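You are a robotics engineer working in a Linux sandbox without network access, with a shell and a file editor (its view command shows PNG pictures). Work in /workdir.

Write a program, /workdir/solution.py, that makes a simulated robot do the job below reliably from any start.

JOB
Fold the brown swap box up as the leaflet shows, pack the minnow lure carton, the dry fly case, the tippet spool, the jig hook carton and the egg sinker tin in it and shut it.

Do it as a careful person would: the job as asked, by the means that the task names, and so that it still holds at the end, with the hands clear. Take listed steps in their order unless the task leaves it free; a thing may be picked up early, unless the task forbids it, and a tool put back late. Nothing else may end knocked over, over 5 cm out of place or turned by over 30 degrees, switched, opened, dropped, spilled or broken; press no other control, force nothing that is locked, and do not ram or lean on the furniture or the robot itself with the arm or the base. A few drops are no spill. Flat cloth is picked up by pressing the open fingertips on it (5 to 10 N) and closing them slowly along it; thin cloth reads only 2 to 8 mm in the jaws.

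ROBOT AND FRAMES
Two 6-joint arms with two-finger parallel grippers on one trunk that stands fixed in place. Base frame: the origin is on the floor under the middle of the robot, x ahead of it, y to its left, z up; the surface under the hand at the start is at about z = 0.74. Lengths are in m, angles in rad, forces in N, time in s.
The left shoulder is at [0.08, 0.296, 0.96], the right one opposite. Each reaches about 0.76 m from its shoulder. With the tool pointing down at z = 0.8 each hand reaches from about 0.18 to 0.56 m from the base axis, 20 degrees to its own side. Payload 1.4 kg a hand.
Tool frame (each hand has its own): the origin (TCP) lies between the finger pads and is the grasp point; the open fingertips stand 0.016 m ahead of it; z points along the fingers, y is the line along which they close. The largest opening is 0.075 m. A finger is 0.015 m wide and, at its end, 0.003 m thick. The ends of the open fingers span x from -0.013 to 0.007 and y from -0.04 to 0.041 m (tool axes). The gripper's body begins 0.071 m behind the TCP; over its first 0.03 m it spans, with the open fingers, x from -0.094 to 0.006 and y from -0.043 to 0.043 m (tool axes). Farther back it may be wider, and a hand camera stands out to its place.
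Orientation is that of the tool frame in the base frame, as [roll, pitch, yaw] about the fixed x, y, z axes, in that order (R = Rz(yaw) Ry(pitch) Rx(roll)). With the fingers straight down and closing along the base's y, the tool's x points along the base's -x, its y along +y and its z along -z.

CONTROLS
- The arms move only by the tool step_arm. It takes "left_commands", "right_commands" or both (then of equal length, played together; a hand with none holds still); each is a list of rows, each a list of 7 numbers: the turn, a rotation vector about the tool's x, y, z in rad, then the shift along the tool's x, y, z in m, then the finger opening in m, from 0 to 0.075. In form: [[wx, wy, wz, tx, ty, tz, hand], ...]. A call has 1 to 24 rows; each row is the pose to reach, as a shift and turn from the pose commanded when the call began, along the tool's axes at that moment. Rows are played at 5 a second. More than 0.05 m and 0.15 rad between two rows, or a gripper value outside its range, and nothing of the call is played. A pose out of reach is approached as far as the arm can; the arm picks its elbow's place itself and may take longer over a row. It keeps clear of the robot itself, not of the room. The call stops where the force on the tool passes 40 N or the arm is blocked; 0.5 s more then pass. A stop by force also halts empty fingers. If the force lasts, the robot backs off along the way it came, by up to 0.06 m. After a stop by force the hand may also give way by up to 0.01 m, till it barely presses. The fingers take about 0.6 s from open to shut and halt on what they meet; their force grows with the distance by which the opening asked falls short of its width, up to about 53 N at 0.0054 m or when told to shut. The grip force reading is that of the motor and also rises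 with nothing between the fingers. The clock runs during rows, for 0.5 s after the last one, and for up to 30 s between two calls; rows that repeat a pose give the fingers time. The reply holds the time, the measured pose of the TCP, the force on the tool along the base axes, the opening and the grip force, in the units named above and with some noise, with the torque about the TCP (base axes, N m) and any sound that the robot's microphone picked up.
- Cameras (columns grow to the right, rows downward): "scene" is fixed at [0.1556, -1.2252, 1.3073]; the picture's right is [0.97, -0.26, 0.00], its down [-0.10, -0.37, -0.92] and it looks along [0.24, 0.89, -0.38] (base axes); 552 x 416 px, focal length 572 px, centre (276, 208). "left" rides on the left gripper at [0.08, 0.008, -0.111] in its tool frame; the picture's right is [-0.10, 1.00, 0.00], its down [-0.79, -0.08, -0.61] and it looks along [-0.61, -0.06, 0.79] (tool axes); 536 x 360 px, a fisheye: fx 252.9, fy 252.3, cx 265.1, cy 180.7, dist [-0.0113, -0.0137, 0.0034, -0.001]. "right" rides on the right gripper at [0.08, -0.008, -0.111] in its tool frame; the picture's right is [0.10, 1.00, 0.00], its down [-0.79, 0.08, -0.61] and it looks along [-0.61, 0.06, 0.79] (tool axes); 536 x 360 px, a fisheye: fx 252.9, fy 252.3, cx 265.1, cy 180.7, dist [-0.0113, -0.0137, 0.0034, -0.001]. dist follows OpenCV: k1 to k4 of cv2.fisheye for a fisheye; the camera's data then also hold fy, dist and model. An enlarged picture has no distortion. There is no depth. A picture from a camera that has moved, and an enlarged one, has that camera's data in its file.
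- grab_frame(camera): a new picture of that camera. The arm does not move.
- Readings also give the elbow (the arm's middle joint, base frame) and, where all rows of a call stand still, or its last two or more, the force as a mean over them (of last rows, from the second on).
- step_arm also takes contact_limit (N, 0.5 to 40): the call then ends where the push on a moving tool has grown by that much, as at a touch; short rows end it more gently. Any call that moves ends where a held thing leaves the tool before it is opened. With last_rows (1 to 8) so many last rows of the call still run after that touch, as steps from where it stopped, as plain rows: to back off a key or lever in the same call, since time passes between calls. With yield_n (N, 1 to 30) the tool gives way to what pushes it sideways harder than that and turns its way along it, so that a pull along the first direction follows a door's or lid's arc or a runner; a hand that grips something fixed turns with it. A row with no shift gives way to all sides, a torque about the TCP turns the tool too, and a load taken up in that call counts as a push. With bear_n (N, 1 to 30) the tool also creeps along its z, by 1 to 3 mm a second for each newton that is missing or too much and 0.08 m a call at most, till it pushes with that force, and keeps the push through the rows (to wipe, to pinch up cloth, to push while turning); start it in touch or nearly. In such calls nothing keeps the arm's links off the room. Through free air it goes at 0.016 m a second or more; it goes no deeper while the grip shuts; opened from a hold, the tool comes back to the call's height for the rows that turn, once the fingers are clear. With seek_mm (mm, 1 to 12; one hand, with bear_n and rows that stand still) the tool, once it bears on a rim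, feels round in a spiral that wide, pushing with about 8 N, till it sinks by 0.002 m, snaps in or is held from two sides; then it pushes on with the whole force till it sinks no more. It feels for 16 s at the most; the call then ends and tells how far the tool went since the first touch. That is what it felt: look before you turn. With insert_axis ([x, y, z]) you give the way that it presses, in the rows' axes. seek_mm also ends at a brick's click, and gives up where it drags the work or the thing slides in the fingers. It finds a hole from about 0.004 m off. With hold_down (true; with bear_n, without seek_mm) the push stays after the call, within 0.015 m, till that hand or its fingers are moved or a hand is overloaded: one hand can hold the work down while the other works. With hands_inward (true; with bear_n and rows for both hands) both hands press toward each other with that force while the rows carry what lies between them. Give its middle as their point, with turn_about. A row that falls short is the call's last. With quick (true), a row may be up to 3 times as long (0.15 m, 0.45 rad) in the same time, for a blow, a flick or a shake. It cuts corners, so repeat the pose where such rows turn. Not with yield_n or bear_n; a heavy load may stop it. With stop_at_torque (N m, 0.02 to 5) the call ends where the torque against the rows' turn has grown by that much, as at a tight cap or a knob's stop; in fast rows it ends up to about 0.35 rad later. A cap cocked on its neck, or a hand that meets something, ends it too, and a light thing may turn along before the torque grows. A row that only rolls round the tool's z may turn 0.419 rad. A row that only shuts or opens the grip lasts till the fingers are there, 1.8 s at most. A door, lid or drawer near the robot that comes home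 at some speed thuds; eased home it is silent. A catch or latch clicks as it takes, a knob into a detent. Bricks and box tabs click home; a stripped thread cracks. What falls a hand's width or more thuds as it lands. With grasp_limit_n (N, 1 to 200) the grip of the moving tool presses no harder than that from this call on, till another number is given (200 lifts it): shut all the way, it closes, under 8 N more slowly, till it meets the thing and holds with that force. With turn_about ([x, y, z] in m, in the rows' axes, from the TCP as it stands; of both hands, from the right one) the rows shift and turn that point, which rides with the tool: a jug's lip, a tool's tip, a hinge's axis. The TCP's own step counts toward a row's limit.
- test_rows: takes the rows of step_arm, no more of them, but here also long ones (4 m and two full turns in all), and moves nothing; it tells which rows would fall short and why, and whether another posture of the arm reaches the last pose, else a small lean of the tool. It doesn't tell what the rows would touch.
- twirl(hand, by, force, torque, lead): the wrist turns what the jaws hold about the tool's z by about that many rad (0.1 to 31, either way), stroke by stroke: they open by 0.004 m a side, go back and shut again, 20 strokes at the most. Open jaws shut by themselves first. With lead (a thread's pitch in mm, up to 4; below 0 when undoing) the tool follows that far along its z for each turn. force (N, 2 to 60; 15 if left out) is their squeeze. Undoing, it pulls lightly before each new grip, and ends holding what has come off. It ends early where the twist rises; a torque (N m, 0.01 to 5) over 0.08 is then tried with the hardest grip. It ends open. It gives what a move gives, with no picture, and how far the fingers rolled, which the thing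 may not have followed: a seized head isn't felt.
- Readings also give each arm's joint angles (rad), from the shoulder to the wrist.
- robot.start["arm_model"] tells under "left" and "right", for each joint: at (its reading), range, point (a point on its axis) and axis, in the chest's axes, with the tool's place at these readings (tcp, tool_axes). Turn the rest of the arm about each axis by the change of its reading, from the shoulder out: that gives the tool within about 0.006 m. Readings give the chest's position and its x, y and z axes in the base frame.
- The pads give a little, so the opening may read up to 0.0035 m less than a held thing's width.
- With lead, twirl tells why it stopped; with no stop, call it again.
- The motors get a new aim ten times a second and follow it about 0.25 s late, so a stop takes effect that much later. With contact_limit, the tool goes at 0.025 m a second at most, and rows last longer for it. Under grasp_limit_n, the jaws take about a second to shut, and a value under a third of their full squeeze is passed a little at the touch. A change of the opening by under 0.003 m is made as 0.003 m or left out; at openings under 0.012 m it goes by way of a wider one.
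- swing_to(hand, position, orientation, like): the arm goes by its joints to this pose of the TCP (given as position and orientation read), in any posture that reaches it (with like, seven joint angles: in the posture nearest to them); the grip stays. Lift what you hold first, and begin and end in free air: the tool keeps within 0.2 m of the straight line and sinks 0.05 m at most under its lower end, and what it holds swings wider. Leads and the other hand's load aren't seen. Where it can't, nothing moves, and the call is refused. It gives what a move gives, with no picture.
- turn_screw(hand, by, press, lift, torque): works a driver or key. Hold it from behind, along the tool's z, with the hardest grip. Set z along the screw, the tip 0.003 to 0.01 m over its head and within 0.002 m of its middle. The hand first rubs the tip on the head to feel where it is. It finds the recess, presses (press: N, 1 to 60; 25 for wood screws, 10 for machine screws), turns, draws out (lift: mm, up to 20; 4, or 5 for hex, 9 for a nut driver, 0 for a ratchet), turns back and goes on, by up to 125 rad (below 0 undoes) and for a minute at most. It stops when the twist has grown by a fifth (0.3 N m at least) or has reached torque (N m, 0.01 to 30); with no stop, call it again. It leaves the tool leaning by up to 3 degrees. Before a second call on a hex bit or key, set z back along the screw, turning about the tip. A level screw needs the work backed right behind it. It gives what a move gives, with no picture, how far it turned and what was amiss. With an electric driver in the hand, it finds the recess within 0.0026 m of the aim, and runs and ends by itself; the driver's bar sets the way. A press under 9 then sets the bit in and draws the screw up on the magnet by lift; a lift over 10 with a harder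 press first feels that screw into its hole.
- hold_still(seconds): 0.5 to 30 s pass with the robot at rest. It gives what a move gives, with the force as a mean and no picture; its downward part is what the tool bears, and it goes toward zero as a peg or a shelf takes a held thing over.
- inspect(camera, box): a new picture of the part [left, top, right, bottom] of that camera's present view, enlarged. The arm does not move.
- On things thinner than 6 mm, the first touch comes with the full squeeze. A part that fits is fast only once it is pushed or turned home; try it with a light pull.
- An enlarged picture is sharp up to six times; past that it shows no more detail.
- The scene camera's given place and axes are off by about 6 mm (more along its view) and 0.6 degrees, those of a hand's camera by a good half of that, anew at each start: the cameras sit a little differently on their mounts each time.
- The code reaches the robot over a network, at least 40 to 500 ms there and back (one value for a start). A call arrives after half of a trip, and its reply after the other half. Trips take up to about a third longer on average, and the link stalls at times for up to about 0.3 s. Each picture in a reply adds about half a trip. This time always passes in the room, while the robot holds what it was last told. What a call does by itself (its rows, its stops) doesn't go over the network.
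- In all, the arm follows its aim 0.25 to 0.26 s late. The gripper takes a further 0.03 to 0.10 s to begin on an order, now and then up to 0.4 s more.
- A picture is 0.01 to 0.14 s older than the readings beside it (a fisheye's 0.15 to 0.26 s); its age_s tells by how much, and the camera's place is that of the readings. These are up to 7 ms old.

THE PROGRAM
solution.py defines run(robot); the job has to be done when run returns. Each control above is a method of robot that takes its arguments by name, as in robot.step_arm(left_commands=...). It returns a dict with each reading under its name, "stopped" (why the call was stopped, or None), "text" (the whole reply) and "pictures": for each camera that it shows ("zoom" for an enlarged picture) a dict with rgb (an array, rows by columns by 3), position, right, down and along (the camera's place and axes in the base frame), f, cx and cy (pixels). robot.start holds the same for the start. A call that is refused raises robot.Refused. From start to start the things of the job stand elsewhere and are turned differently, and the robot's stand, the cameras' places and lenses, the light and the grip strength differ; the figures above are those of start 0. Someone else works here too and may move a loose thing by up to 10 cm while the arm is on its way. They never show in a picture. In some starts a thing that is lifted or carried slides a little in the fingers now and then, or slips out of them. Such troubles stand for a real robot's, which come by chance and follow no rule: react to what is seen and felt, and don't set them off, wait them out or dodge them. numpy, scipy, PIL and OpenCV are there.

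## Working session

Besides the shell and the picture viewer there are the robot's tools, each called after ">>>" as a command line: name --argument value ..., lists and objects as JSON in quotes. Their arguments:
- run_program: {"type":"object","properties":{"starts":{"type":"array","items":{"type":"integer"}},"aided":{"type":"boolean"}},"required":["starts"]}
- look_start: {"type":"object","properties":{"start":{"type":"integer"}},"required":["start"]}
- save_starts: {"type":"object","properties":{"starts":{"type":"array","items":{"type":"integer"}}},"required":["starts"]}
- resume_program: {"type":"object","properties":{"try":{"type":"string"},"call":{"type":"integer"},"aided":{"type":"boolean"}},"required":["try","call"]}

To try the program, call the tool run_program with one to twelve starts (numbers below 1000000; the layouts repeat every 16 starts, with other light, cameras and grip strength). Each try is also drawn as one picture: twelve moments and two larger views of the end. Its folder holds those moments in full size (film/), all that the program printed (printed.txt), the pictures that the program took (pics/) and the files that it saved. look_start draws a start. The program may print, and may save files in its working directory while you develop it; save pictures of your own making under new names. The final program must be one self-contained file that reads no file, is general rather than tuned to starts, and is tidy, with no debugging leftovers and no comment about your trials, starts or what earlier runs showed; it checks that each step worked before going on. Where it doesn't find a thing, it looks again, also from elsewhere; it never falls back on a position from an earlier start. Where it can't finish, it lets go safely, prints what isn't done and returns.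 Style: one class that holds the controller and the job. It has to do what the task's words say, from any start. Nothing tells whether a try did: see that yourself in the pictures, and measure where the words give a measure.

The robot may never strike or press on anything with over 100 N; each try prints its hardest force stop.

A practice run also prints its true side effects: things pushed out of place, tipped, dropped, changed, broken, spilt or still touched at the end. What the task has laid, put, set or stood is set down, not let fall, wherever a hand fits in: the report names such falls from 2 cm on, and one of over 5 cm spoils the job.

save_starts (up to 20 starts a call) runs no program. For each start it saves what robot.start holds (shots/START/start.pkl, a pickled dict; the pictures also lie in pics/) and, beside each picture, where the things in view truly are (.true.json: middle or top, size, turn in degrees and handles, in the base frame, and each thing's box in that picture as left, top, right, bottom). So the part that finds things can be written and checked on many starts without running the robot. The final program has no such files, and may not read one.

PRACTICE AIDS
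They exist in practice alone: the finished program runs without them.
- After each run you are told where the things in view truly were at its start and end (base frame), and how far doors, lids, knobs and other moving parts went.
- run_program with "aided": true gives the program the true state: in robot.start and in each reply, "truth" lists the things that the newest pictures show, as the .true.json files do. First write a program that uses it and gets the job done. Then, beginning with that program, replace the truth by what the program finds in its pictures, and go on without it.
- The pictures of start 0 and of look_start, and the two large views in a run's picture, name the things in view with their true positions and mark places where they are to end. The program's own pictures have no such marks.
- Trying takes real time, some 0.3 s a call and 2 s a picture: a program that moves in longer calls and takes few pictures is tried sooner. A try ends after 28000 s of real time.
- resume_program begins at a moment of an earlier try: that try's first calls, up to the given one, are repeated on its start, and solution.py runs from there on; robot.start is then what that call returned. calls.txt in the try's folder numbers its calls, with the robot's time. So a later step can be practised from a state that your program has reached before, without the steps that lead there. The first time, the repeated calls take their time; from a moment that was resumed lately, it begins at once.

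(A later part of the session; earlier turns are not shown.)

```bash
cd /workdir && cat src/b_core.py
```

```text
class Failed(Exception):
    """A step of the job could not be done."""


class BoxPacker:
    """Estimates the arms' errors and the state of the box from pictures, and does the job."""

    def __init__(self, robot):
        self.robot = robot
        self.arms = {}
        chest = vec(*robot.start["chest position"])
        for hand in HANDS:
            model = robot.start["arm_model"][hand]
            limits = np.array(model["range"])[JOINTS]
            self.arms[hand] = SimpleNamespace(
                at=np.array(model["at"])[JOINTS], low=limits[:, 0] + 0.04, high=limits[:, 1] - 0.04,
                points=np.array(model["point"])[JOINTS] + chest, axes=unit(np.array(model["axis"])[JOINTS]),
                tcp=np.array(model["tcp"]) + chest, tool=squared(np.array(model["tool_axes"]).T),
                drag=vec(0.004, 0.013, 0.009, 0.009, 0.010, 0.007), way=np.zeros(6), grip=OPEN, wrench=np.zeros(6))
        for arm in self.arms.values():
            rest_pose(arm)
        self.take_readings(robot.start)
        for hand, arm in self.arms.items():
            arm.sent = arm.read
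            arm.q_sent = arm.q.copy()
            arm.q_aim = arm.q.copy()
        self.x = np.zeros(STATES)
        spread = np.zeros(STATES)
        spread[BOX] = 0.02, 0.02, 0.002, 1e-4, 1e-4, 0.05
        spread[FOLDS] = 1e-4
        spread[SCENE] = 0.012, 0.012, 0.012, 0.008, 0.008, 0.008
        for part in ARM.values():
            spread[part.joints] = np.radians([1, 1.8, 1.8, 1.8, 1.5, 1.5, .15, .2, .4, .4, .3, .3, .2, .1, .1, .1, .1, .1])
            spread[part.foot] = 0.002
            spread[part.mount] = 0.005, 0.005, 0.005, 0.0035, 0.0035, 0.0035
        self.P = np.diag(spread ** 2)
        self.x[2] = TABLE
        self.home = None
        self.scene = robot.start["pictures"]["scene"]
        self.clicked = False

    # ------------------------------------------------------------------ readings and frames

    def take_readings(self, reply):
        for hand, arm in self.arms.items():
            arm.read = (vec(*reply[hand + "_position"]), Rotation.from_euler("xyz", reply[hand + "_orientation"]).as_matrix())
            arm.q = np.array(reply[hand + "_joint angles"])[JOINTS]
            arm.gap = reply[hand + "_finger_gap"]
            arm.force = vec(*reply[hand + "_ft_force"])

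    def true_joints(self, hand, q, slack):
        return q + error_terms(self.arms[hand], q, slack) @ self.x[ARM[hand].joints]

    def slack(self, hand):
        arm = self.arms[hand]
        return np.tanh((arm.q_sent - arm.q) / 0.003)

    def tool(self, hand, q=None):
        """Where the middle between the fingertips truly is, and the tool's axes."""
        arm = self.arms[hand]
        p, R, _, _ = forward(arm, self.true_joints(hand, arm.q if q is None else q, self.slack(hand)))
        return p + self.x[ARM[hand].foot] + TIP * R[:, 2], R

    def finger(self, hand, finger):
        """Where the inner edge of one fingertip truly is."""
        p, R = self.tool(hand)
        return p + finger * self.arms[hand].gap / 2 * R[:, 1]

    def balls(self, hand):
        arm = self.arms[hand]
        return arm_balls(arm, self.true_joints(hand, arm.q, np.zeros(6)), arm.gap)

    def box_frame(self):
        return self.x[0:3].copy(), rot(self.x[3:6])

    def world(self, point, R=None):
        """A point, or a pose, of the box frame in the base frame."""
        origin, turn = self.box_frame()
        p = origin + np.asarray(point, float) @ turn.T
        return p if R is None else (p, turn @ R)

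    def local(self, point):
        origin, turn = self.box_frame()
        return (np.asarray(point, float) - origin) @ turn

    def angle(self, name):
        return math.degrees(self.x[FOLDS][NAMES.index(name)])

    def expect(self, name, degrees, spread):
        """Replace what is known about a crease."""
        i = FOLDS.start + NAMES.index(name)
        self.x[i] = math.radians(degrees)
        self.P[i, :] = self.P[:, i] = 0
        self.P[i, i] = math.radians(spread) ** 2

    def loosen(self, shift, degrees):
        """Allow for the box having slid."""
        self.P[[0, 1, 5], [0, 1, 5]] += vec(shift, shift, math.radians(degrees)) ** 2

    # ------------------------------------------------------------------ motion

    def solve(self, hand, tip, R):
        """The joint readings at which the fingertips truly are at a pose, and the room left to their limits."""
        arm = self.arms[hand]
        q, room = inverse(arm, tip - TIP * R[:, 2] - self.x[ARM[hand].foot], R)
        q = 2 * q - self.true_joints(hand, q, np.zeros(6))
        return np.clip(q, arm.low, arm.high), min(room + 0.04, (q - arm.low).min(), (arm.high - q).min())

    def aimed(self, hand):
        """Where the middle between the fingertips was last sent, and the tool's axes."""
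        arm = self.arms[hand]
        p, R, _, _ = forward(arm, self.true_joints(hand, arm.q_aim, np.zeros(6)))
        return p + self.x[ARM[hand].foot] + TIP * R[:, 2], R

    def line(self, hand, poses, step=None):
        """Rows (joint angles, opening, wrench and its joint torques) along straight lines through poses, or one for each."""
        arm = self.arms[hand]
        grip, wrench = arm.grip, arm.wrench
        p0, R0 = self.aimed(hand)
        rows = []
        for target in poses:
            R, gap = R0 if target.R is None else target.R, grip if target.gap is None else target.gap
            lever = R @ (target.at + vec(0, target.finger * gap / 2, 0))
            p = p0 if target.p is None else target.p - lever
            push = np.r_[target.force, np.cross(lever, target.force)]
            turn = unrot(R0.T @ R)
            n = 1 if step is None else max(1, math.ceil(max(
                np.linalg.norm(p - p0) / step, np.linalg.norm(turn) / min(0.09, 12 * step),
                np.linalg.norm((push - wrench)[:3]) / 4) - 0.01))
            for t in np.arange(1, n + 1) / n:
                tip, load = p0 + (p - p0) * t, wrench + (push - wrench) * t
                q, reach = self.solve(hand, tip, R0 @ rot(turn * t))
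                if reach < -0.02:
                    raise Failed("the %s hand does not reach %s" % (hand, np.round(p, 3)))
                _, _, points, joints = forward(arm, q)
                give = np.c_[np.cross(joints, tip - points), joints] @ load / STIFFNESS
                rows.append(SimpleNamespace(q=q, grip=grip + (gap - grip) * t, wrench=load, give=give,
                                            reach=min(reach, (q + give - arm.low).min(), (arm.high - q - give).min())))
            p0, R0, grip, wrench = p, R, gap, push
        return rows

    def play(self, plans, **options):
        """Run rows, leading each joint by its friction and by the torque asked of it. Tells whether they all ran."""
        leads = {}
        for hand, rows in plans.items():
            arm, leads[hand] = self.arms[hand], []
            last = arm.q_aim if arm.wrench.any() else arm.q
            for row in rows:
                moving = np.abs(row.q - last) > 0.0015
                arm.way = np.where(moving, np.sign(row.q - last), arm.way)
                last = np.where(moving, row.q, last)
                lead = row.q + arm.way * (arm.drag - self.x[ARM[hand].joints][12:]) + row.give
                leads[hand].append((np.clip(lead, arm.low - 0.015, arm.high + 0.015), row.grip))
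            arm.q_aim, arm.wrench = rows[-1].q, rows[-1].wrench
        return self.send(leads, **options)

    def send(self, plans, **options):
        """Send rows of commanded joint angles as they are."""
        poses = {hand: [(*self.arms[hand].sent, self.arms[hand].q_sent, self.arms[hand].grip)] for hand in plans}
        for i in range(max(map(len, plans.values()))):
            steps, parts = {}, 1
            for hand, rows in plans.items():
                (p0, R0, q0, _), (q, grip) = poses[hand][-1], rows[min(i, len(rows) - 1)]
                p, R = forward(self.arms[hand], q)[:2]
                parts = max(parts, math.ceil(max(np.linalg.norm(p - p0) / 0.045, np.linalg.norm(unrot(R0.T @ R)) / 0.13)))
                steps[hand] = q0, q, grip
            for hand, (q0, q1, grip) in steps.items():
                poses[hand] += [(*forward(self.arms[hand], q)[:2], q, grip) for q in np.linspace(q0, q1, parts + 1)[1:]]
        poses = {hand: rows[1:] for hand, rows in poses.items()}
        count = max(map(len, poses.values()))
        for first in range(0, count, 24):
            commands = {}
            for hand, rows in poses.items():
                p0, R0 = self.arms[hand].sent
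                commands[hand + "_commands"] = [
                    [*map(float, unrot(R0.T @ R)), *map(float, (p - p0) @ R0), float(np.clip(grip, 0, OPEN))]
                    for p, R, _, grip in rows[first:first + 24]]
            reply = self.robot.step_arm(**commands, **options)
            self.take_readings(reply)
            for hand, rows in poses.items():
                arm = self.arms[hand]
                p, R, arm.q_sent, arm.grip = rows[first:first + 24][-1]
                arm.sent = (p, R)
            self.clicked |= "heard: click" in reply["text"]
            self.note(reply)
            if reply["stopped"]:
                for hand in HANDS:
                    self.resume(hand)
                return False
            if "out of reach" in reply["text"]:
                self.synchronise(*plans)
                return False
        return True

    def synchronise(self, *hands):
        """Make the robot's command known again by sending hands to where they are."""
        for hand in hands:
            p, R = self.arms[hand].read
            self.take_readings(self.robot.swing_to(hand=hand, position=p.tolist(), orientation=Rotation.from_matrix(R).as_euler("xyz").tolist()))
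            self.resume(hand)

    def resume(self, hand):
        """Go on from where an arm stands, as the robot does after a stop."""
        arm = self.arms[hand]
        arm.sent, arm.q_sent, arm.q_aim, arm.wrench = arm.read, arm.q.copy(), arm.q.copy(), np.zeros(6)

    def note(self, reply):
        pass

    def move(self, hand, *poses, step=0.025, **options):
        return self.play({hand: self.line(hand, poses, step)}, **options)

    def together(self, paths, **options):
        """Take both hands through poses in step, a row for each."""
        return self.play({hand: self.line(hand, poses) for hand, poses in paths.items()}, **options)

    def miss(self, hand):
        """How far the fingertips are from where they were sent."""
        return self.tool(hand)[0] - self.aimed(hand)[0]

    def settle(self, hand, within=0.001):
        """In free air, trim the command joint by joint till the hand is where it was sent."""
        arm = self.arms[hand]
        for attempt in range(5):
            lead = arm.q_sent - arm.q
            if attempt == 0:
                trailing = lead * arm.way > 0.3 * arm.drag
                arm.drag = np.where(trailing, 0.8 * arm.drag + 0.2 * np.minimum(np.abs(lead), 2 * arm.drag), arm.drag)
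            if np.linalg.norm(self.miss(hand)) < within:
                break
            short = arm.q_aim - self.x[ARM[hand].joints][12:] * self.slack(hand) - arm.q
            onward = short * lead > 0
            trim = np.where(onward, arm.q_sent + short, arm.q + short + np.sign(short) * 0.85 * arm.drag)
            off = np.abs(short) > 0.0012
            arm.way = np.where(off, np.sign(short), arm.way)
            trim = np.clip(trim, arm.q - 0.01 - 2 * arm.drag, arm.q + 0.01 + 2 * arm.drag)
            self.send({hand: [(np.where(off, trim, arm.q_sent), arm.grip)]})

    def reach(self, hand, *poses, step=0.025, within=0.001):
        self.move(hand, *poses, step=step)
        self.settle(hand, within)

    def follow(self, hand, poses, limit=18, guided=np.zeros(3)):
        """Push through poses one by one, adding the force that the fingertips' lag shows to be missing,
        except in a direction in which the work guides them."""
        arm, extra = self.arms[hand], np.zeros(3)
        for target in poses:
            force = target.force + extra
            force *= min(1, limit / (np.linalg.norm(force) + 1e-9))
            self.move(hand, pose(target.p, target.R, target.gap, force, target.finger, target.at), step=0.005)
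            _, _, points, joints = forward(arm, arm.q)
            J = np.cross(joints, self.tool(hand)[0] - points).T
            free = np.eye(3) - np.outer(guided, guided)
            give = free @ (J / STIFFNESS) @ J.T @ free + 5e-4 * np.eye(3)
            extra = free @ (force - target.force) - 0.7 * np.linalg.solve(give, free @ self.miss(hand))
            self.trace(hand, force)

    def trace(self, hand, force):
        pass

    def probe(self, hand, tag):
        pass

    def remark(self, *words):
        pass

    def surroundings(self, hand, working=False):
        """A function that tells the room between an arm at some joint angles and all that it may not touch;
        at work, it may touch the box, and the table with its fingers."""
        arm, (others, sizes) = self.arms[hand], self.balls(OTHER[hand])
        turns, shifts = self.placed_panels()
        card = cKDTree(np.einsum("nij,nj->ni", turns[FACES.panel], FACES.point) + shifts[FACES.panel])
        error = self.true_joints(hand, arm.q, np.zeros(6)) - arm.q

        def room(q, gap):
            balls, radii = arm_balls(arm, q + error, gap)
            x, y, z = balls.T
            height = z - np.where(y > self.home[1] + 0.19, TABLE + 0.03, TABLE)
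            distances = [np.maximum(x - PLATFORM[1, 0], z - PLATFORM[1, 2]), (self.home + (0.19, 0, 0) - balls) @ EASEL,
                         (np.linalg.norm(balls[:, None] - others, axis=2) - sizes).min(1)]
            if working:
                height[:FINGER_BALLS] = np.inf
            else:
                distances.append(card.query(balls)[0] - CARD)
            return (np.min(distances + [height], 0) - radii).min()

        return room

    def first_fit(self, hand, paths):
        """The first of several lists of poses that the hand goes through with reach and room to spare, or the best."""
        room, best = self.surroundings(hand, working=True), (-np.inf, None)
        for number, poses in enumerate(paths):
            try:
                rows = self.line(hand, poses)
            except Failed:
                continue
            spare = min(min(row.reach / 4 - 0.008, room(row.q, row.grip) - 0.012) for row in rows)
            if spare > best[0]:
                best = spare, poses, number
            if spare > 0:
                break
        if best[0] < -0.012:
            raise Failed("the %s hand has no room to work" % hand)
        self.remark("fit", hand, best[2], round(best[0], 3))
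        return best[1]

    def swing(self, hand, target, margin=0.02):
        """Go to a pose through free air, joint by joint, by way of other poses where something is in the way."""
        arm, room, goal = self.arms[hand], self.surroundings(hand), self.line(hand, [target])[0]
< truncated lines 312-474 >
...]), np.array([origin + turn @ t for _, t in frames])

    def in_sight(self, view, eye, points):
        """Which points the arms and their platform don't hide."""
        way = points - eye
        crossings = (PLATFORM[:, None] - eye) / np.where(way == 0, 1e-9, way)
        enters, leaves = crossings.min(0).max(1), crossings.max(0).min(1)
        far = np.linalg.norm(way, axis=1)
        along = (way / far[:, None]) @ (view.balls - eye).T
        aside = ((view.balls - eye) ** 2).sum(1) - along ** 2
        covered = (aside < (view.radii + 0.004) ** 2) & (along > 0) & (along < far[:, None] + view.radii)
        return ~covered.any(1) & ((enters > leaves) | (leaves < 0) | (enters > 1))

    def edge_profiles(self, view, reach, panels=None):
        """For the edges of the faces that a camera sees: how much each place across them looks like that edge."""
        eye, axes, twist = self.camera(view)
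        turns, shifts = self.placed_panels()
        bend = self.x[FOLDS][RIM.crease]
        pick = (RIM.crease == 0) | (np.abs(bend) > 0.7)
        if panels is not None:
            pick &= panels[RIM.panel]
        panel, cut, bend = RIM.panel[pick], RIM.crease[pick] == 0, bend[pick]
        middle = np.einsum("nij,nj->ni", turns[panel], RIM.point[pick]) + shifts[panel]
        outward = np.einsum("nij,nj->ni", turns[panel], RIM.outward[pick])
        facing = (unit(eye - middle) * turns[panel, :, 2]).sum(1)
        normal = turns[panel, :, 2] * np.sign(facing)[:, None]
        mitre = -CARD / 2 * np.tan(bend / 2) * np.where(facing > 0, 1, -0.4)
        points = middle + CARD / 2 * normal + mitre[:, None] * outward
        uv, n, gain = self.normals(view.pic, (points - eye) @ axes, np.cross(outward, normal) @ axes, outward @ axes)
        keep = (np.abs(facing) > 0.12) & self.unhidden(view, uv) & self.in_sight(view, eye, points)
        keep[keep] = cast(turns, shifts, eye, (points - 0.002 * outward)[keep]).min(0) > 0.995
        panel, cut, points, outward, normal, uv, n, gain = (a[keep] for a in (panel, cut, points, outward, normal, uv, n, gain))
        gain = gain @ axes.T
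        width = np.where(cut, -CARD * (gain * normal).sum(1), 0)
        behind = cast(turns, shifts, eye, points + 0.006 * outward - CARD * normal * (width > 0)[:, None]).min(0)
        on_table = cut & np.isinf(behind) & (points[:, 2] < self.x[2] + 0.007) & (normal[:, 2] > 0.9)
        margin = 4 + math.ceil(max(width.max(initial=0), 0))
        d = np.arange(-math.ceil(reach) - 4, math.ceil(reach) + margin + 0.01, 0.5)
        side = np.c_[n[:, 1], -n[:, 0]] * np.clip(0.002 * np.linalg.norm(gain, axis=1), 1, 4)[:, None]
        colour = sum(sample(view.rgb, (uv + k * side)[:, None] + n[:, None] * d[:, None]) for k in (-1, -.5, 0, .5, 1)) / 5 \
            if len(uv) else np.zeros((0, len(d), 3))
        slope = 2 * ndimage.gaussian_filter1d(colour, 2 * max(0.65, reach / 8), axis=1, order=1)
        fall, steep = -slope[..., 0], np.linalg.norm(slope, axis=2) / 1.6
        inside = np.roll(colour, 4, 1)
        brown = np.clip(((inside[..., 0] - inside[..., 1:].max(2)) / (inside.sum(2) + 30) + 0.02) / 0.03, 0.1, 1)
        later = np.minimum(np.arange(len(d)) + np.round(2 * np.maximum(width, 0)).astype(int)[:, None], len(d) - 1)
        second = np.where(np.isinf(behind)[:, None], 0.4 * np.take_along_axis(steep, later, 1), -np.take_along_axis(fall, later, 1))
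        score = brown * np.where(on_table[:, None], fall, np.where(width[:, None] > 1.2, fall + second, steep))
        J = np.c_[np.cross(gain, points - eye), -gain] @ twist
        J[:, BOX] = np.c_[gain, np.cross(points - self.x[:3], gain)]
        pivots = np.einsum("pij,pj->pi", turns, [p.pivot for p in PANELS.values()]) + shifts
        hinges = np.einsum("pij,pj->pi", turns, [p.axis for p in PANELS.values()])
        J[:, FOLDS] = ANCESTRY[panel] * np.einsum("npi,ni->np", np.cross(hinges, points[:, None] - pivots), gain)
        spread = np.where(on_table, 0.8, np.hypot(1.2, 0.0012 * np.linalg.norm(gain, axis=1)) * np.where(cut, 1, 1.5))
        use = ~(cut & (np.abs(behind - 1) < 0.04) & (normal[:, 2] > 0.9) & (points[:, 2] < self.x[2] + 0.007))
        return SimpleNamespace(d=d, score=np.where(np.abs(d) <= reach + 0.75, score, 0)[use], J=J[use], spread=spread[use],
                               uv=uv[use], n=n[use], points=points[use], outline=np.isinf(behind)[use])

    def box_edges(self, view, reach):
        edges = view.edges = self.edge_profiles(view, reach)
        k = np.where(np.abs(edges.d) <= reach + 0.25, edges.score, -1e9).argmax(1)
        a, b, c = (edges.score[np.arange(len(k)), k + i] for i in (-1, 0, 1))
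        offset = edges.d[k] + 0.25 * np.clip((a - c) / np.minimum(a - 2 * b + c, -1e-9), -1, 1)
        view.good = good = (b >= a) & (b >= c) & (b > 5 / max(1, reach / 6))
        return edges.J[good], offset[good], edges.spread[good]

    def top_view(self, view, xs, ys, z):
        """A picture laid onto a level plane, and which of it is seen."""
        eye, axes, _ = self.camera(view)
        grid = np.stack([*np.meshgrid(xs, ys, indexing="ij"), np.full((len(xs), len(ys)), z)], -1)
        uv = project(view.pic, (grid - eye) @ axes)
        return sample(view.rgb, uv), self.unhidden(view, uv)

    def find_blank(self, views):
        """Rough place of the flat blank: where its shape best covers card colour and leaves other colours around."""
        cell = 0.005
        xs, ys = np.arange(-0.1, 1.1, cell), np.arange(-1.0, 0.8, cell)
        evidence = np.zeros((len(xs), len(ys)), np.float32)
        for view in views:
            top, seen = self.top_view(view, xs, ys, TABLE + CARD)
            red, green, blue = np.moveaxis(top, 2, 0)
            warm = np.clip((red - blue) / (top.sum(2) + 30), -0.1, 0.1) + 2 * np.clip((red - green) / (top.sum(2) + 30), -0.1, 0)
            warm += 0.05 * np.log(red + 20)
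            evidence += seen * np.clip((warm - np.median(warm[seen])) / 0.08, -1.5, 1)
        best = (-np.inf,)
        for yaw in range(-30, 31, 3):
            shape = np.zeros((141, 141), np.uint8)
            for panel in PANELS.values():
                cv2.fillPoly(shape, [np.round((panel.outline @ rz(yaw)[:2, :2].T)[:, ::-1] / cell + 70).astype(np.int32)], 1)
            rim = cv2.dilate(shape, np.ones((9, 9), np.uint8)) - shape
            inside = shape - 0.7 * cv2.erode(shape, np.ones((11, 11), np.uint8))
            score = cv2.matchTemplate(evidence, (inside / inside.sum() - rim / rim.sum()).astype(np.float32), cv2.TM_CCORR)
            i, j = np.unravel_index(score.argmax(), score.shape)
            best = max(best, (score[i, j], xs[i + 70], ys[j + 70], yaw))
        self.x[[0, 1, 5]] = best[1], best[2], math.radians(best[3])
        return best[0]

    def likely_places(self, views, span, doubtful):
        """Places of the box, up to a span from the estimate, at which its outline best parts card colour from others."""
        shifts, turns = np.arange(-span, span + 0.001, 0.004), np.arange(-250 * min(span, 0.12), 250 * min(span, 0.12) + 1, 2)
        grid = np.stack([*np.meshgrid(shifts, shifts, indexing="ij"), np.zeros((len(shifts),) * 2)], -1).reshape(-1, 1, 3)
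        score, origin = np.zeros((len(turns), len(grid))), self.x[:3]
        for view in views:
            edges, (eye, axes, _) = self.edge_profiles(view, 1, ~ANCESTRY[:, doubtful].any(1)), self.camera(view)
            points, n = edges.points[edges.outline][::2], edges.n[edges.outline][::2]
            if len(points) > 5:
                width = 0.003 * view.pic["f"] / np.linalg.norm(points - eye, axis=1)[:, None]
                smooth = cv2.GaussianBlur(view.rgb, (0, 0), 0.5 * width.mean())
                warmth = smooth @ np.float32([1.5, -1, -0.5]) / (smooth.sum(2) + 30)
                for k, turn in enumerate(turns):
                    uv = project(view.pic, ((points - origin) @ rz(turn).T + origin - eye + grid) @ axes)
                    contrast = sample(warmth, uv - width * n) - sample(warmth, uv + width * n)
                    score[k] += (np.clip(contrast / 0.12, -1, 1) * self.unhidden(view, uv)).sum(1)
        score = (score - 100 * np.linalg.norm(grid[:, 0], axis=1) - 0.2 * np.abs(turns)[:, None]).reshape(len(turns), len(shifts), -1)
        peaks = np.argwhere(score == ndimage.maximum_filter(score, 5))
        peaks = sorted(peaks, key=lambda peak: -score[tuple(peak)])[:3]
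        return [self.x[[0, 1, 5]] + (shifts[i], shifts[j], math.radians(turns[k])) for k, i, j in peaks]

    def scan(self, views, names):
        """Turn creases whose angles are in doubt to where their panels' edges agree best with the pictures."""
        folds = [NAMES.index(name) for name in names]
        k = FOLDS.start + np.array(folds)
        expected, spread, best = self.x[k], np.sqrt(np.diag(self.P)[k]), (-np.inf, tuple(self.x[k]))
        ranges = [np.arange(max(-0.6, e - 2.5 * s), min(2.0, e + 2.5 * s), 0.04 * len(k)) for e, s in zip(expected, spread)]
        for angles in itertools.product(*ranges):
            self.x[k], match = angles, 0
            for view in views:
                edges = self.edge_profiles(view, 3 * len(k), ANCESTRY[:, folds].any(1))
                match += np.clip(edges.score.max(1, initial=0) / 12, 0, 1).sum() - 0.35 * len(edges.uv)
            best = max(best, (match - (((angles - expected) / spread) ** 2).sum(), angles))
        self.x[k] = best[1]

    def fit_box(self, view, least=0.5):
        """Fit the box in a picture; keep the result only if enough of its edges agree. Tells how many did, of how many."""
        x, P = self.x.copy(), self.P.copy()
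        J = self.edge_profiles(view, 1).J[:, :STATES]
        if len(J) < 30:
            return vec(0, 0)
        J[:, FOLDS] = 0
        doubt = np.sqrt(np.einsum("ni,ij,nj->n", J, P, J)).mean()
        residuals = self.fit(view, self.box_edges, [r for r in (24, 14, 8) if r < 4 * doubt + 5] + [4, 2.5, 2.5])
        count = vec((np.abs(residuals) < view.edges.spread[view.good]).sum(), len(view.good))
        if count[0] < least * count[1]:
            self.x, self.P = x, P
        return count

    def match(self, views, span):
        """Find the box, and its creases that are in doubt, in some pictures. Tells the share of its edges that agree."""
        x, P, best = self.x.copy(), self.P.copy(), (0, self.x.copy(), self.P.copy())
        doubtful = np.diag(P)[FOLDS] > math.radians(4) ** 2
        names = [name for name, doubt in zip(NAMES, doubtful) if doubt]
        pair = [name for name in names if name in ("back", "lid")]
        for place in self.likely_places(views, span, doubtful):
            self.x, self.P, count = x.copy(), P.copy(), vec(0, 0)
            self.x[[0, 1, 5]] = place
            for group in [pair] * bool(pair) + [[name] for name in names if name not in pair]:
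                self.scan(views, group)
            for view in views:
                self.loosen(0.002, 1)
                count += self.fit_box(view)
            if count[0] / max(count[1], 60) > best[0]:
                best = count[0] / max(count[1], 60), self.x, self.P
            if best[0] > 0.8:
                break
        self.x, self.P = best[1:] if best[0] > 0.6 else (x, P)
        return best[0]

    def look(self, *hands, **creases):
        """Bring the estimate up to date from the scene camera and some hands' cameras; for creases that have
        changed, give the angle expected and its spread. Where that doesn't fit, search wider, then from elsewhere."""
        for name, (angle, spread) in creases.items():
            self.expect(name, angle, spread)
        self.loosen(0.004, 2)
        for attempt in range(3):
            views = [self.zoom(self.world((0, -0.05, 0.04)), 0.26 + 0.1 * bool(attempt))] + [self.shoot(hand) for hand in hands]
            if self.match(views, 0.016) > 0.6:
                return
            self.loosen(0.02, 8)
            if self.match(views, 0.11) > 0.6:
                return
            for name in NAMES[1:]:
                if abs(self.angle(name)) > 1:
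                    self.expect(name, self.angle(name), 20)
            if self.match(views, 0.11) > 0.6:
                return
            for hand in hands:
                self.swing(hand, self.vantage(hand, self.world((0, 0.06 * attempt - 0.03, 0)), 0.2))
        raise Failed("the box is not to be made out")

    def vantage(self, hand, point, height, turn=0, tilt=0, sway=0):
        """A pose from which a hand's camera sees a point between the open fingers."""
        x, y, _ = point - self.arms[hand].points[0]
        tilt += np.clip((math.hypot(x, y) + 0.5 * height - 0.48) / 0.0045, 0, 50)
        R = rz(math.degrees(math.atan2(y, x))) @ ry(-tilt) @ rx(sway) @ rz(turn) @ DOWN
        return pose(point - height * R[:, 2], R, OPEN)

    def calibrate(self, hand):
        """Learn an arm's errors from pictures of the flat blank in several postures."""
        mount, agreed = ARM[hand].mount, 0
        for x, y, height, turn, tilt, sway in ((-.04, -.02, .13, 0, 0, 0), (-.02, -.05, .06, 60, 20, 25), (0, 0, .08, 95, 10, -25),
                                               (.06, 0, .13, 0, 35, 0), (0, -.02, .06, -50, 20, -30), (-.03, .02, .1, -90, 0, 20),
                                               (-.03, 0, .04, 0, 10, 0)):
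            try:
                self.swing(hand, self.vantage(hand, self.world((x, y + 0.03 * np.sign(PARK[hand][1]), 0)), height, turn, tilt, sway))
            except Failed:
                continue
            view = self.shoot(hand)
            self.fit(view, self.finger_edges, [14, 8, 4, 2, 2] if self.P[mount, mount][4, 4] > 0.001 ** 2 else [2, 2])
            agree, count = self.fit_box(view, 0.7)
            if agree < 0.7 * count:
                self.look()
                agree, count = self.fit_box(view, 0.7)
            agreed += agree > max(60, 0.7 * count)
        if agreed < 3:
            raise Failed("the %s hand's camera does not make out the blank" % hand)

    def find(self):
        """Find the flat blank, first in the pictures at hand, then from above."""
        views = [self.view(camera, self.robot.start["pictures"][camera]) for camera in ("scene", "right")]
        x, P = self.x.copy(), self.P.copy()
        for spot in ((0.42, -0.2), (0.42, -0.35), (0.42, -0.05)):
            for rough in (views, views[:1], views[1:]):
                self.x, self.P = x.copy(), P.copy()
                self.find_blank(rough)
                self.home = self.x[:3].copy()
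                counts = sum(self.fit_box(view, 0.7) for view in views[::-1])
                if counts[0] > 0.8 * max(counts[1], 150):
                    self.home = self.x[:3].copy()
                    return
            self.move("right", pose(vec(*spot, 0.95), lean(0, 20), OPEN))
            views = [self.view("scene", self.robot.grab_frame(camera="scene")["pictures"]["scene"]), self.shoot("right")]
        raise Failed("the blank is not in sight")
```

```bash
cd /workdir && sed -n 308,478p src/b_core.py
```

```text
    def swing(self, hand, target, margin=0.02):
        """Go to a pose through free air, joint by joint, by way of other poses where something is in the way."""
        arm, room, goal = self.arms[hand], self.surroundings(hand), self.line(hand, [target])[0]
        nodes, gap = [arm.q_aim, goal.q], max(goal.grip, arm.grip)
        for q in nodes[:2]:
            p, R = forward(arm, q)[:2]
            for back, rise in ((0.05, 0), (0.12, 0), (0.2, 0), (0, 0.06), (0, 0.15), (0.1, 0.1), (0.12, 0.2), (0.2, 0.12)):
                via, reach = inverse(arm, p - back * R[:, 2] + rise * UP, R)
                if reach > 0 and room(via, gap) > margin:
                    nodes.append(via)
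        nodes.append(self.solve(hand, PARK[hand], DOWN)[0])
        needs = [min(margin, room(q, gap) - 0.003) for q in nodes]
        cost, checked = np.linalg.norm((np.array(nodes)[:, None] - nodes) * (1, 1, 1, 0.5, 0.5, 0.3), axis=2) + 0.05, set()

        def free(i, j):
            span = np.abs(nodes[i] - nodes[j]).max()
            return all(room(nodes[i] + (nodes[j] - nodes[i]) * t, gap) >
                       min(margin, needs[i] + 0.04 * t * span, needs[j] + 0.04 * (1 - t) * span)
                       for t in np.linspace(0, 1, 3 + int(span / 0.04))[1:-1])

        while True:
            lengths, onward = dijkstra(cost, indices=1, return_predecessors=True)
            if np.isinf(lengths[0]):
                raise Failed("the %s hand finds no free way to %s" % (hand, np.round(target.p, 3)))
            legs = [(0, onward[0])]
            while legs[-1][1] != 1:
                legs.append((legs[-1][1], onward[legs[-1][1]]))
            blocked = [leg for leg in legs if leg not in checked and not free(*leg)]
            checked.update(legs)
            for i, j in blocked:
                cost[i, j] = cost[j, i] = np.inf
            if not blocked:
                break
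        route = [q for i, j in legs for q in [*np.linspace(nodes[i], nodes[j], 2 + int(np.abs(nodes[i] - nodes[j]).max() / 0.1))[1:], nodes[j]]]
        if not self.play({hand: [SimpleNamespace(q=q, grip=goal.grip, wrench=np.zeros(6), give=0) for q in route]}):
            raise Failed("the %s hand was stopped on its way" % hand)

    def park(self, hand):
        self.swing(hand, pose(PARK[hand], DOWN, 0))

    def approach(self, hand, paths):
        """Go to the start of the first fitting path and look from there, till the box is where it was thought to be.
        Gives the path as it is then."""
        poses = self.first_fit(hand, paths())
        for _ in range(4):
            self.swing(hand, poses[0])
            self.look(hand)
            before, poses = poses[0], self.first_fit(hand, paths())
            if np.linalg.norm(poses[0].p - before.p) < 0.012 and np.linalg.norm(unrot(poses[0].R.T @ before.R)) < 0.1:
                return poses
        raise Failed("the box does not keep still")

    # ------------------------------------------------------------------ pictures

    def shoot(self, hand):
        arm = self.arms[hand]
        self.send({hand: [(arm.q_sent, arm.grip)]})
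        return self.view(hand, self.robot.grab_frame(camera=hand)["pictures"][hand])

    def zoom(self, point, half):
        """An enlarged scene picture of the room around a point."""
        pic = self.scene
        Q = (point - pic["position"]) @ np.c_[pic["right"], pic["down"], pic["along"]]
        middle, size = project(pic, Q), vec(1, 0.75) * half * pic["f"] / Q[2]
        box = np.clip([middle - size, middle + size], 0, pic["rgb"].shape[1::-1]).astype(int).ravel().tolist()
        return self.view("scene", self.robot.inspect(camera="scene", box=box)["pictures"]["zoom"])

    def view(self, camera, pic):
        """A picture with all that is needed to place its camera."""
        view = SimpleNamespace(camera=camera, pic=pic, rgb=pic["rgb"].astype(np.float32), wobble=np.zeros(6))
        view.hidden = np.zeros(pic["rgb"].shape[:2], np.uint8)
        balls = [self.balls(hand) for hand in HANDS if hand != camera] + [shoulder_balls(arm) for arm in self.arms.values()]
        view.balls, view.radii = (np.concatenate(part) for part in zip(*balls))
        if camera in HANDS:
            arm = self.arms[camera]
            view.q, view.gap, view.terms = arm.q, arm.gap, error_terms(arm, arm.q, self.slack(camera))
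            p, R = self.mount(camera)
            for part in finger_parts(arm.gap):
                dense = (part[:, None, None] + (part[None, :, None] - part[:, None, None]) * vec(0, .33, .66)[:, None]).reshape(-1, 3)
                cv2.fillConvexPoly(view.hidden, cv2.convexHull(project(pic, (dense - p) @ R).astype(np.int32)), 1)
            margin = 9 if self.P[ARM[camera].mount, ARM[camera].mount][4, 4] < 0.001 ** 2 else 25
            view.hidden = cv2.dilate(view.hidden, np.ones((margin, margin), np.uint8))
            rows, columns = np.indices(view.hidden.shape)
            view.hidden[np.hypot(columns - pic["cx"], rows - pic["cy"]) > 250] = 1
        view.hidden[:3], view.hidden[-3:], view.hidden[:, :3], view.hidden[:, -3:] = 1, 1, 1, 1
        return view

    def mount(self, hand):
        p, R = camera_mount(hand)
        error = self.x[ARM[hand].mount]
        return p + error[3:], rot(error[:3]) @ R

    def camera(self, view):
        """Place and axes of a picture's camera, and how its turn and shift depend on the state and the wobble."""
        J = np.zeros((6, STATES + 6))
        if view.camera == "scene":
            pic = view.pic
            J[:, SCENE] = np.eye(6)
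            axes = squared(np.c_[pic["right"], pic["down"], pic["along"]])
            return vec(*pic["position"]) + self.x[SCENE][3:], rot(self.x[SCENE][:3]) @ axes, J
        part = ARM[view.camera]
        p, R, points, axes = forward(self.arms[view.camera], view.q + view.terms @ self.x[part.joints])
        offset, turn = self.mount(view.camera)
        eye = p + R @ offset
        J[:, part.joints] = np.r_[axes.T, np.cross(axes, eye - points).T] @ view.terms
        J[3:, part.foot] = np.eye(3)
        J[:, part.mount] = np.kron(np.eye(2), R)
        J[:, STATES:] = np.eye(6)
        return eye + self.x[part.foot] + view.wobble[3:], rot(view.wobble[:3]) @ R @ turn, J

    def unhidden(self, view, uv):
        height, width = view.hidden.shape
        return view.hidden[np.clip(uv[..., 1], 0, height - 1).astype(int), np.clip(uv[..., 0], 0, width - 1).astype(int)] == 0

    def normals(self, pic, Q, tangent, outward):
        """Pixels of edge points, the edges' outward normals there, and the pixels gained along them per metre."""
        uv = project(pic, Q)
        slopes = np.stack([(project(pic, Q + 1e-5 * e) - uv) / 1e-5 for e in np.eye(3)], -1)
        along = unit(np.einsum("nij,nj->ni", slopes, tangent))
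        n = np.c_[along[:, 1], -along[:, 0]]
        gain = np.einsum("ni,nij->nj", n, slopes)
        side = np.where((gain * outward).sum(1) < 0, -1.0, 1.0)[:, None]
        return uv, n * side, gain * side

    def steepest(self, image, uv, n, reach, blur):
        """Where an image falls most steeply along normals, and how steeply."""
        d = np.arange(-math.ceil(reach) - 3, math.ceil(reach) + 3.01, 0.5)
        fall = -2 * ndimage.gaussian_filter1d(sample(image, uv[:, None] + n[:, None] * d[:, None]), 2 * blur, axis=1, order=1)
        k = np.where(np.abs(d) <= reach + 0.25, fall, -1e9).argmax(1)
        a, b, c = (fall[np.arange(len(k)), k + i] for i in (-1, 0, 1))
        peak = (b >= a) & (b >= c)
        return d[k] + 0.25 * np.clip((a - c) / np.minimum(a - 2 * b + c, -1e-9), -1, 1), np.where(peak, b, 0)

    def fit(self, view, measure, schedule):
        """Update the state from one picture; measure(view, reach) gives Jacobian, residuals and their spread."""
        prior = np.r_[self.x, np.zeros(6)]
        information = np.zeros((STATES + 6,) * 2)
        information[:STATES, :STATES] = np.linalg.inv(self.P)
        information[STATES:, STATES:] = np.diag(1 / vec(.002, .002, .002, .0005, .0005, .0005) ** 2)
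        for reach in schedule:
            J, r, spread = measure(view, reach)
            state, step = np.r_[self.x, view.wobble], np.zeros(STATES + 6)
            for _ in range(6):
                w = 1 / (spread ** 2 + (r - J @ step) ** 2 * (spread / max(0.5, reach / 4)) ** 2)
                H = information + J.T @ (J * w[:, None])
                step = np.linalg.solve(H, J.T @ (w * r) + information @ (prior - state))
            self.x, view.wobble = (state + step)[:STATES], (state + step)[STATES:]
        self.P = np.linalg.inv(H)[:STATES, :STATES]
        return r - J @ step

    def finger_edges(self, view, reach):
        p, R = self.mount(view.camera)
        points, tangents, outward = finger_outline(view.gap)
        uv, n, gain = self.normals(view.pic, (points - p) @ R, tangents @ R, outward @ R)
        offset, strength = self.steepest(-view.rgb[..., 0], uv, n, reach, max(0.75, reach / 8))
        J = np.zeros((len(uv), STATES + 6))
        gain = gain @ R.T
        J[:, ARM[view.camera].mount] = np.c_[np.cross(gain, points - p), -gain]
        good = strength > 12 / max(1, reach / 6)
        return J[good], offset[good], np.full(good.sum(), 1.0)

    def placed_panels(self):
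        """Turn and shift of every panel from the flat blank to the base frame."""
        origin, turn = self.box_frame()
        frames = panel_frames(self.x[FOLDS]).values()
        return np.array([turn @ R for R, _ in frames]), np.array([origin + turn @ t for _, t in frames])

    def in_sight(self, view, eye, points):
        """Which points the arms and their platform don't hide."""
        way = points - eye
```

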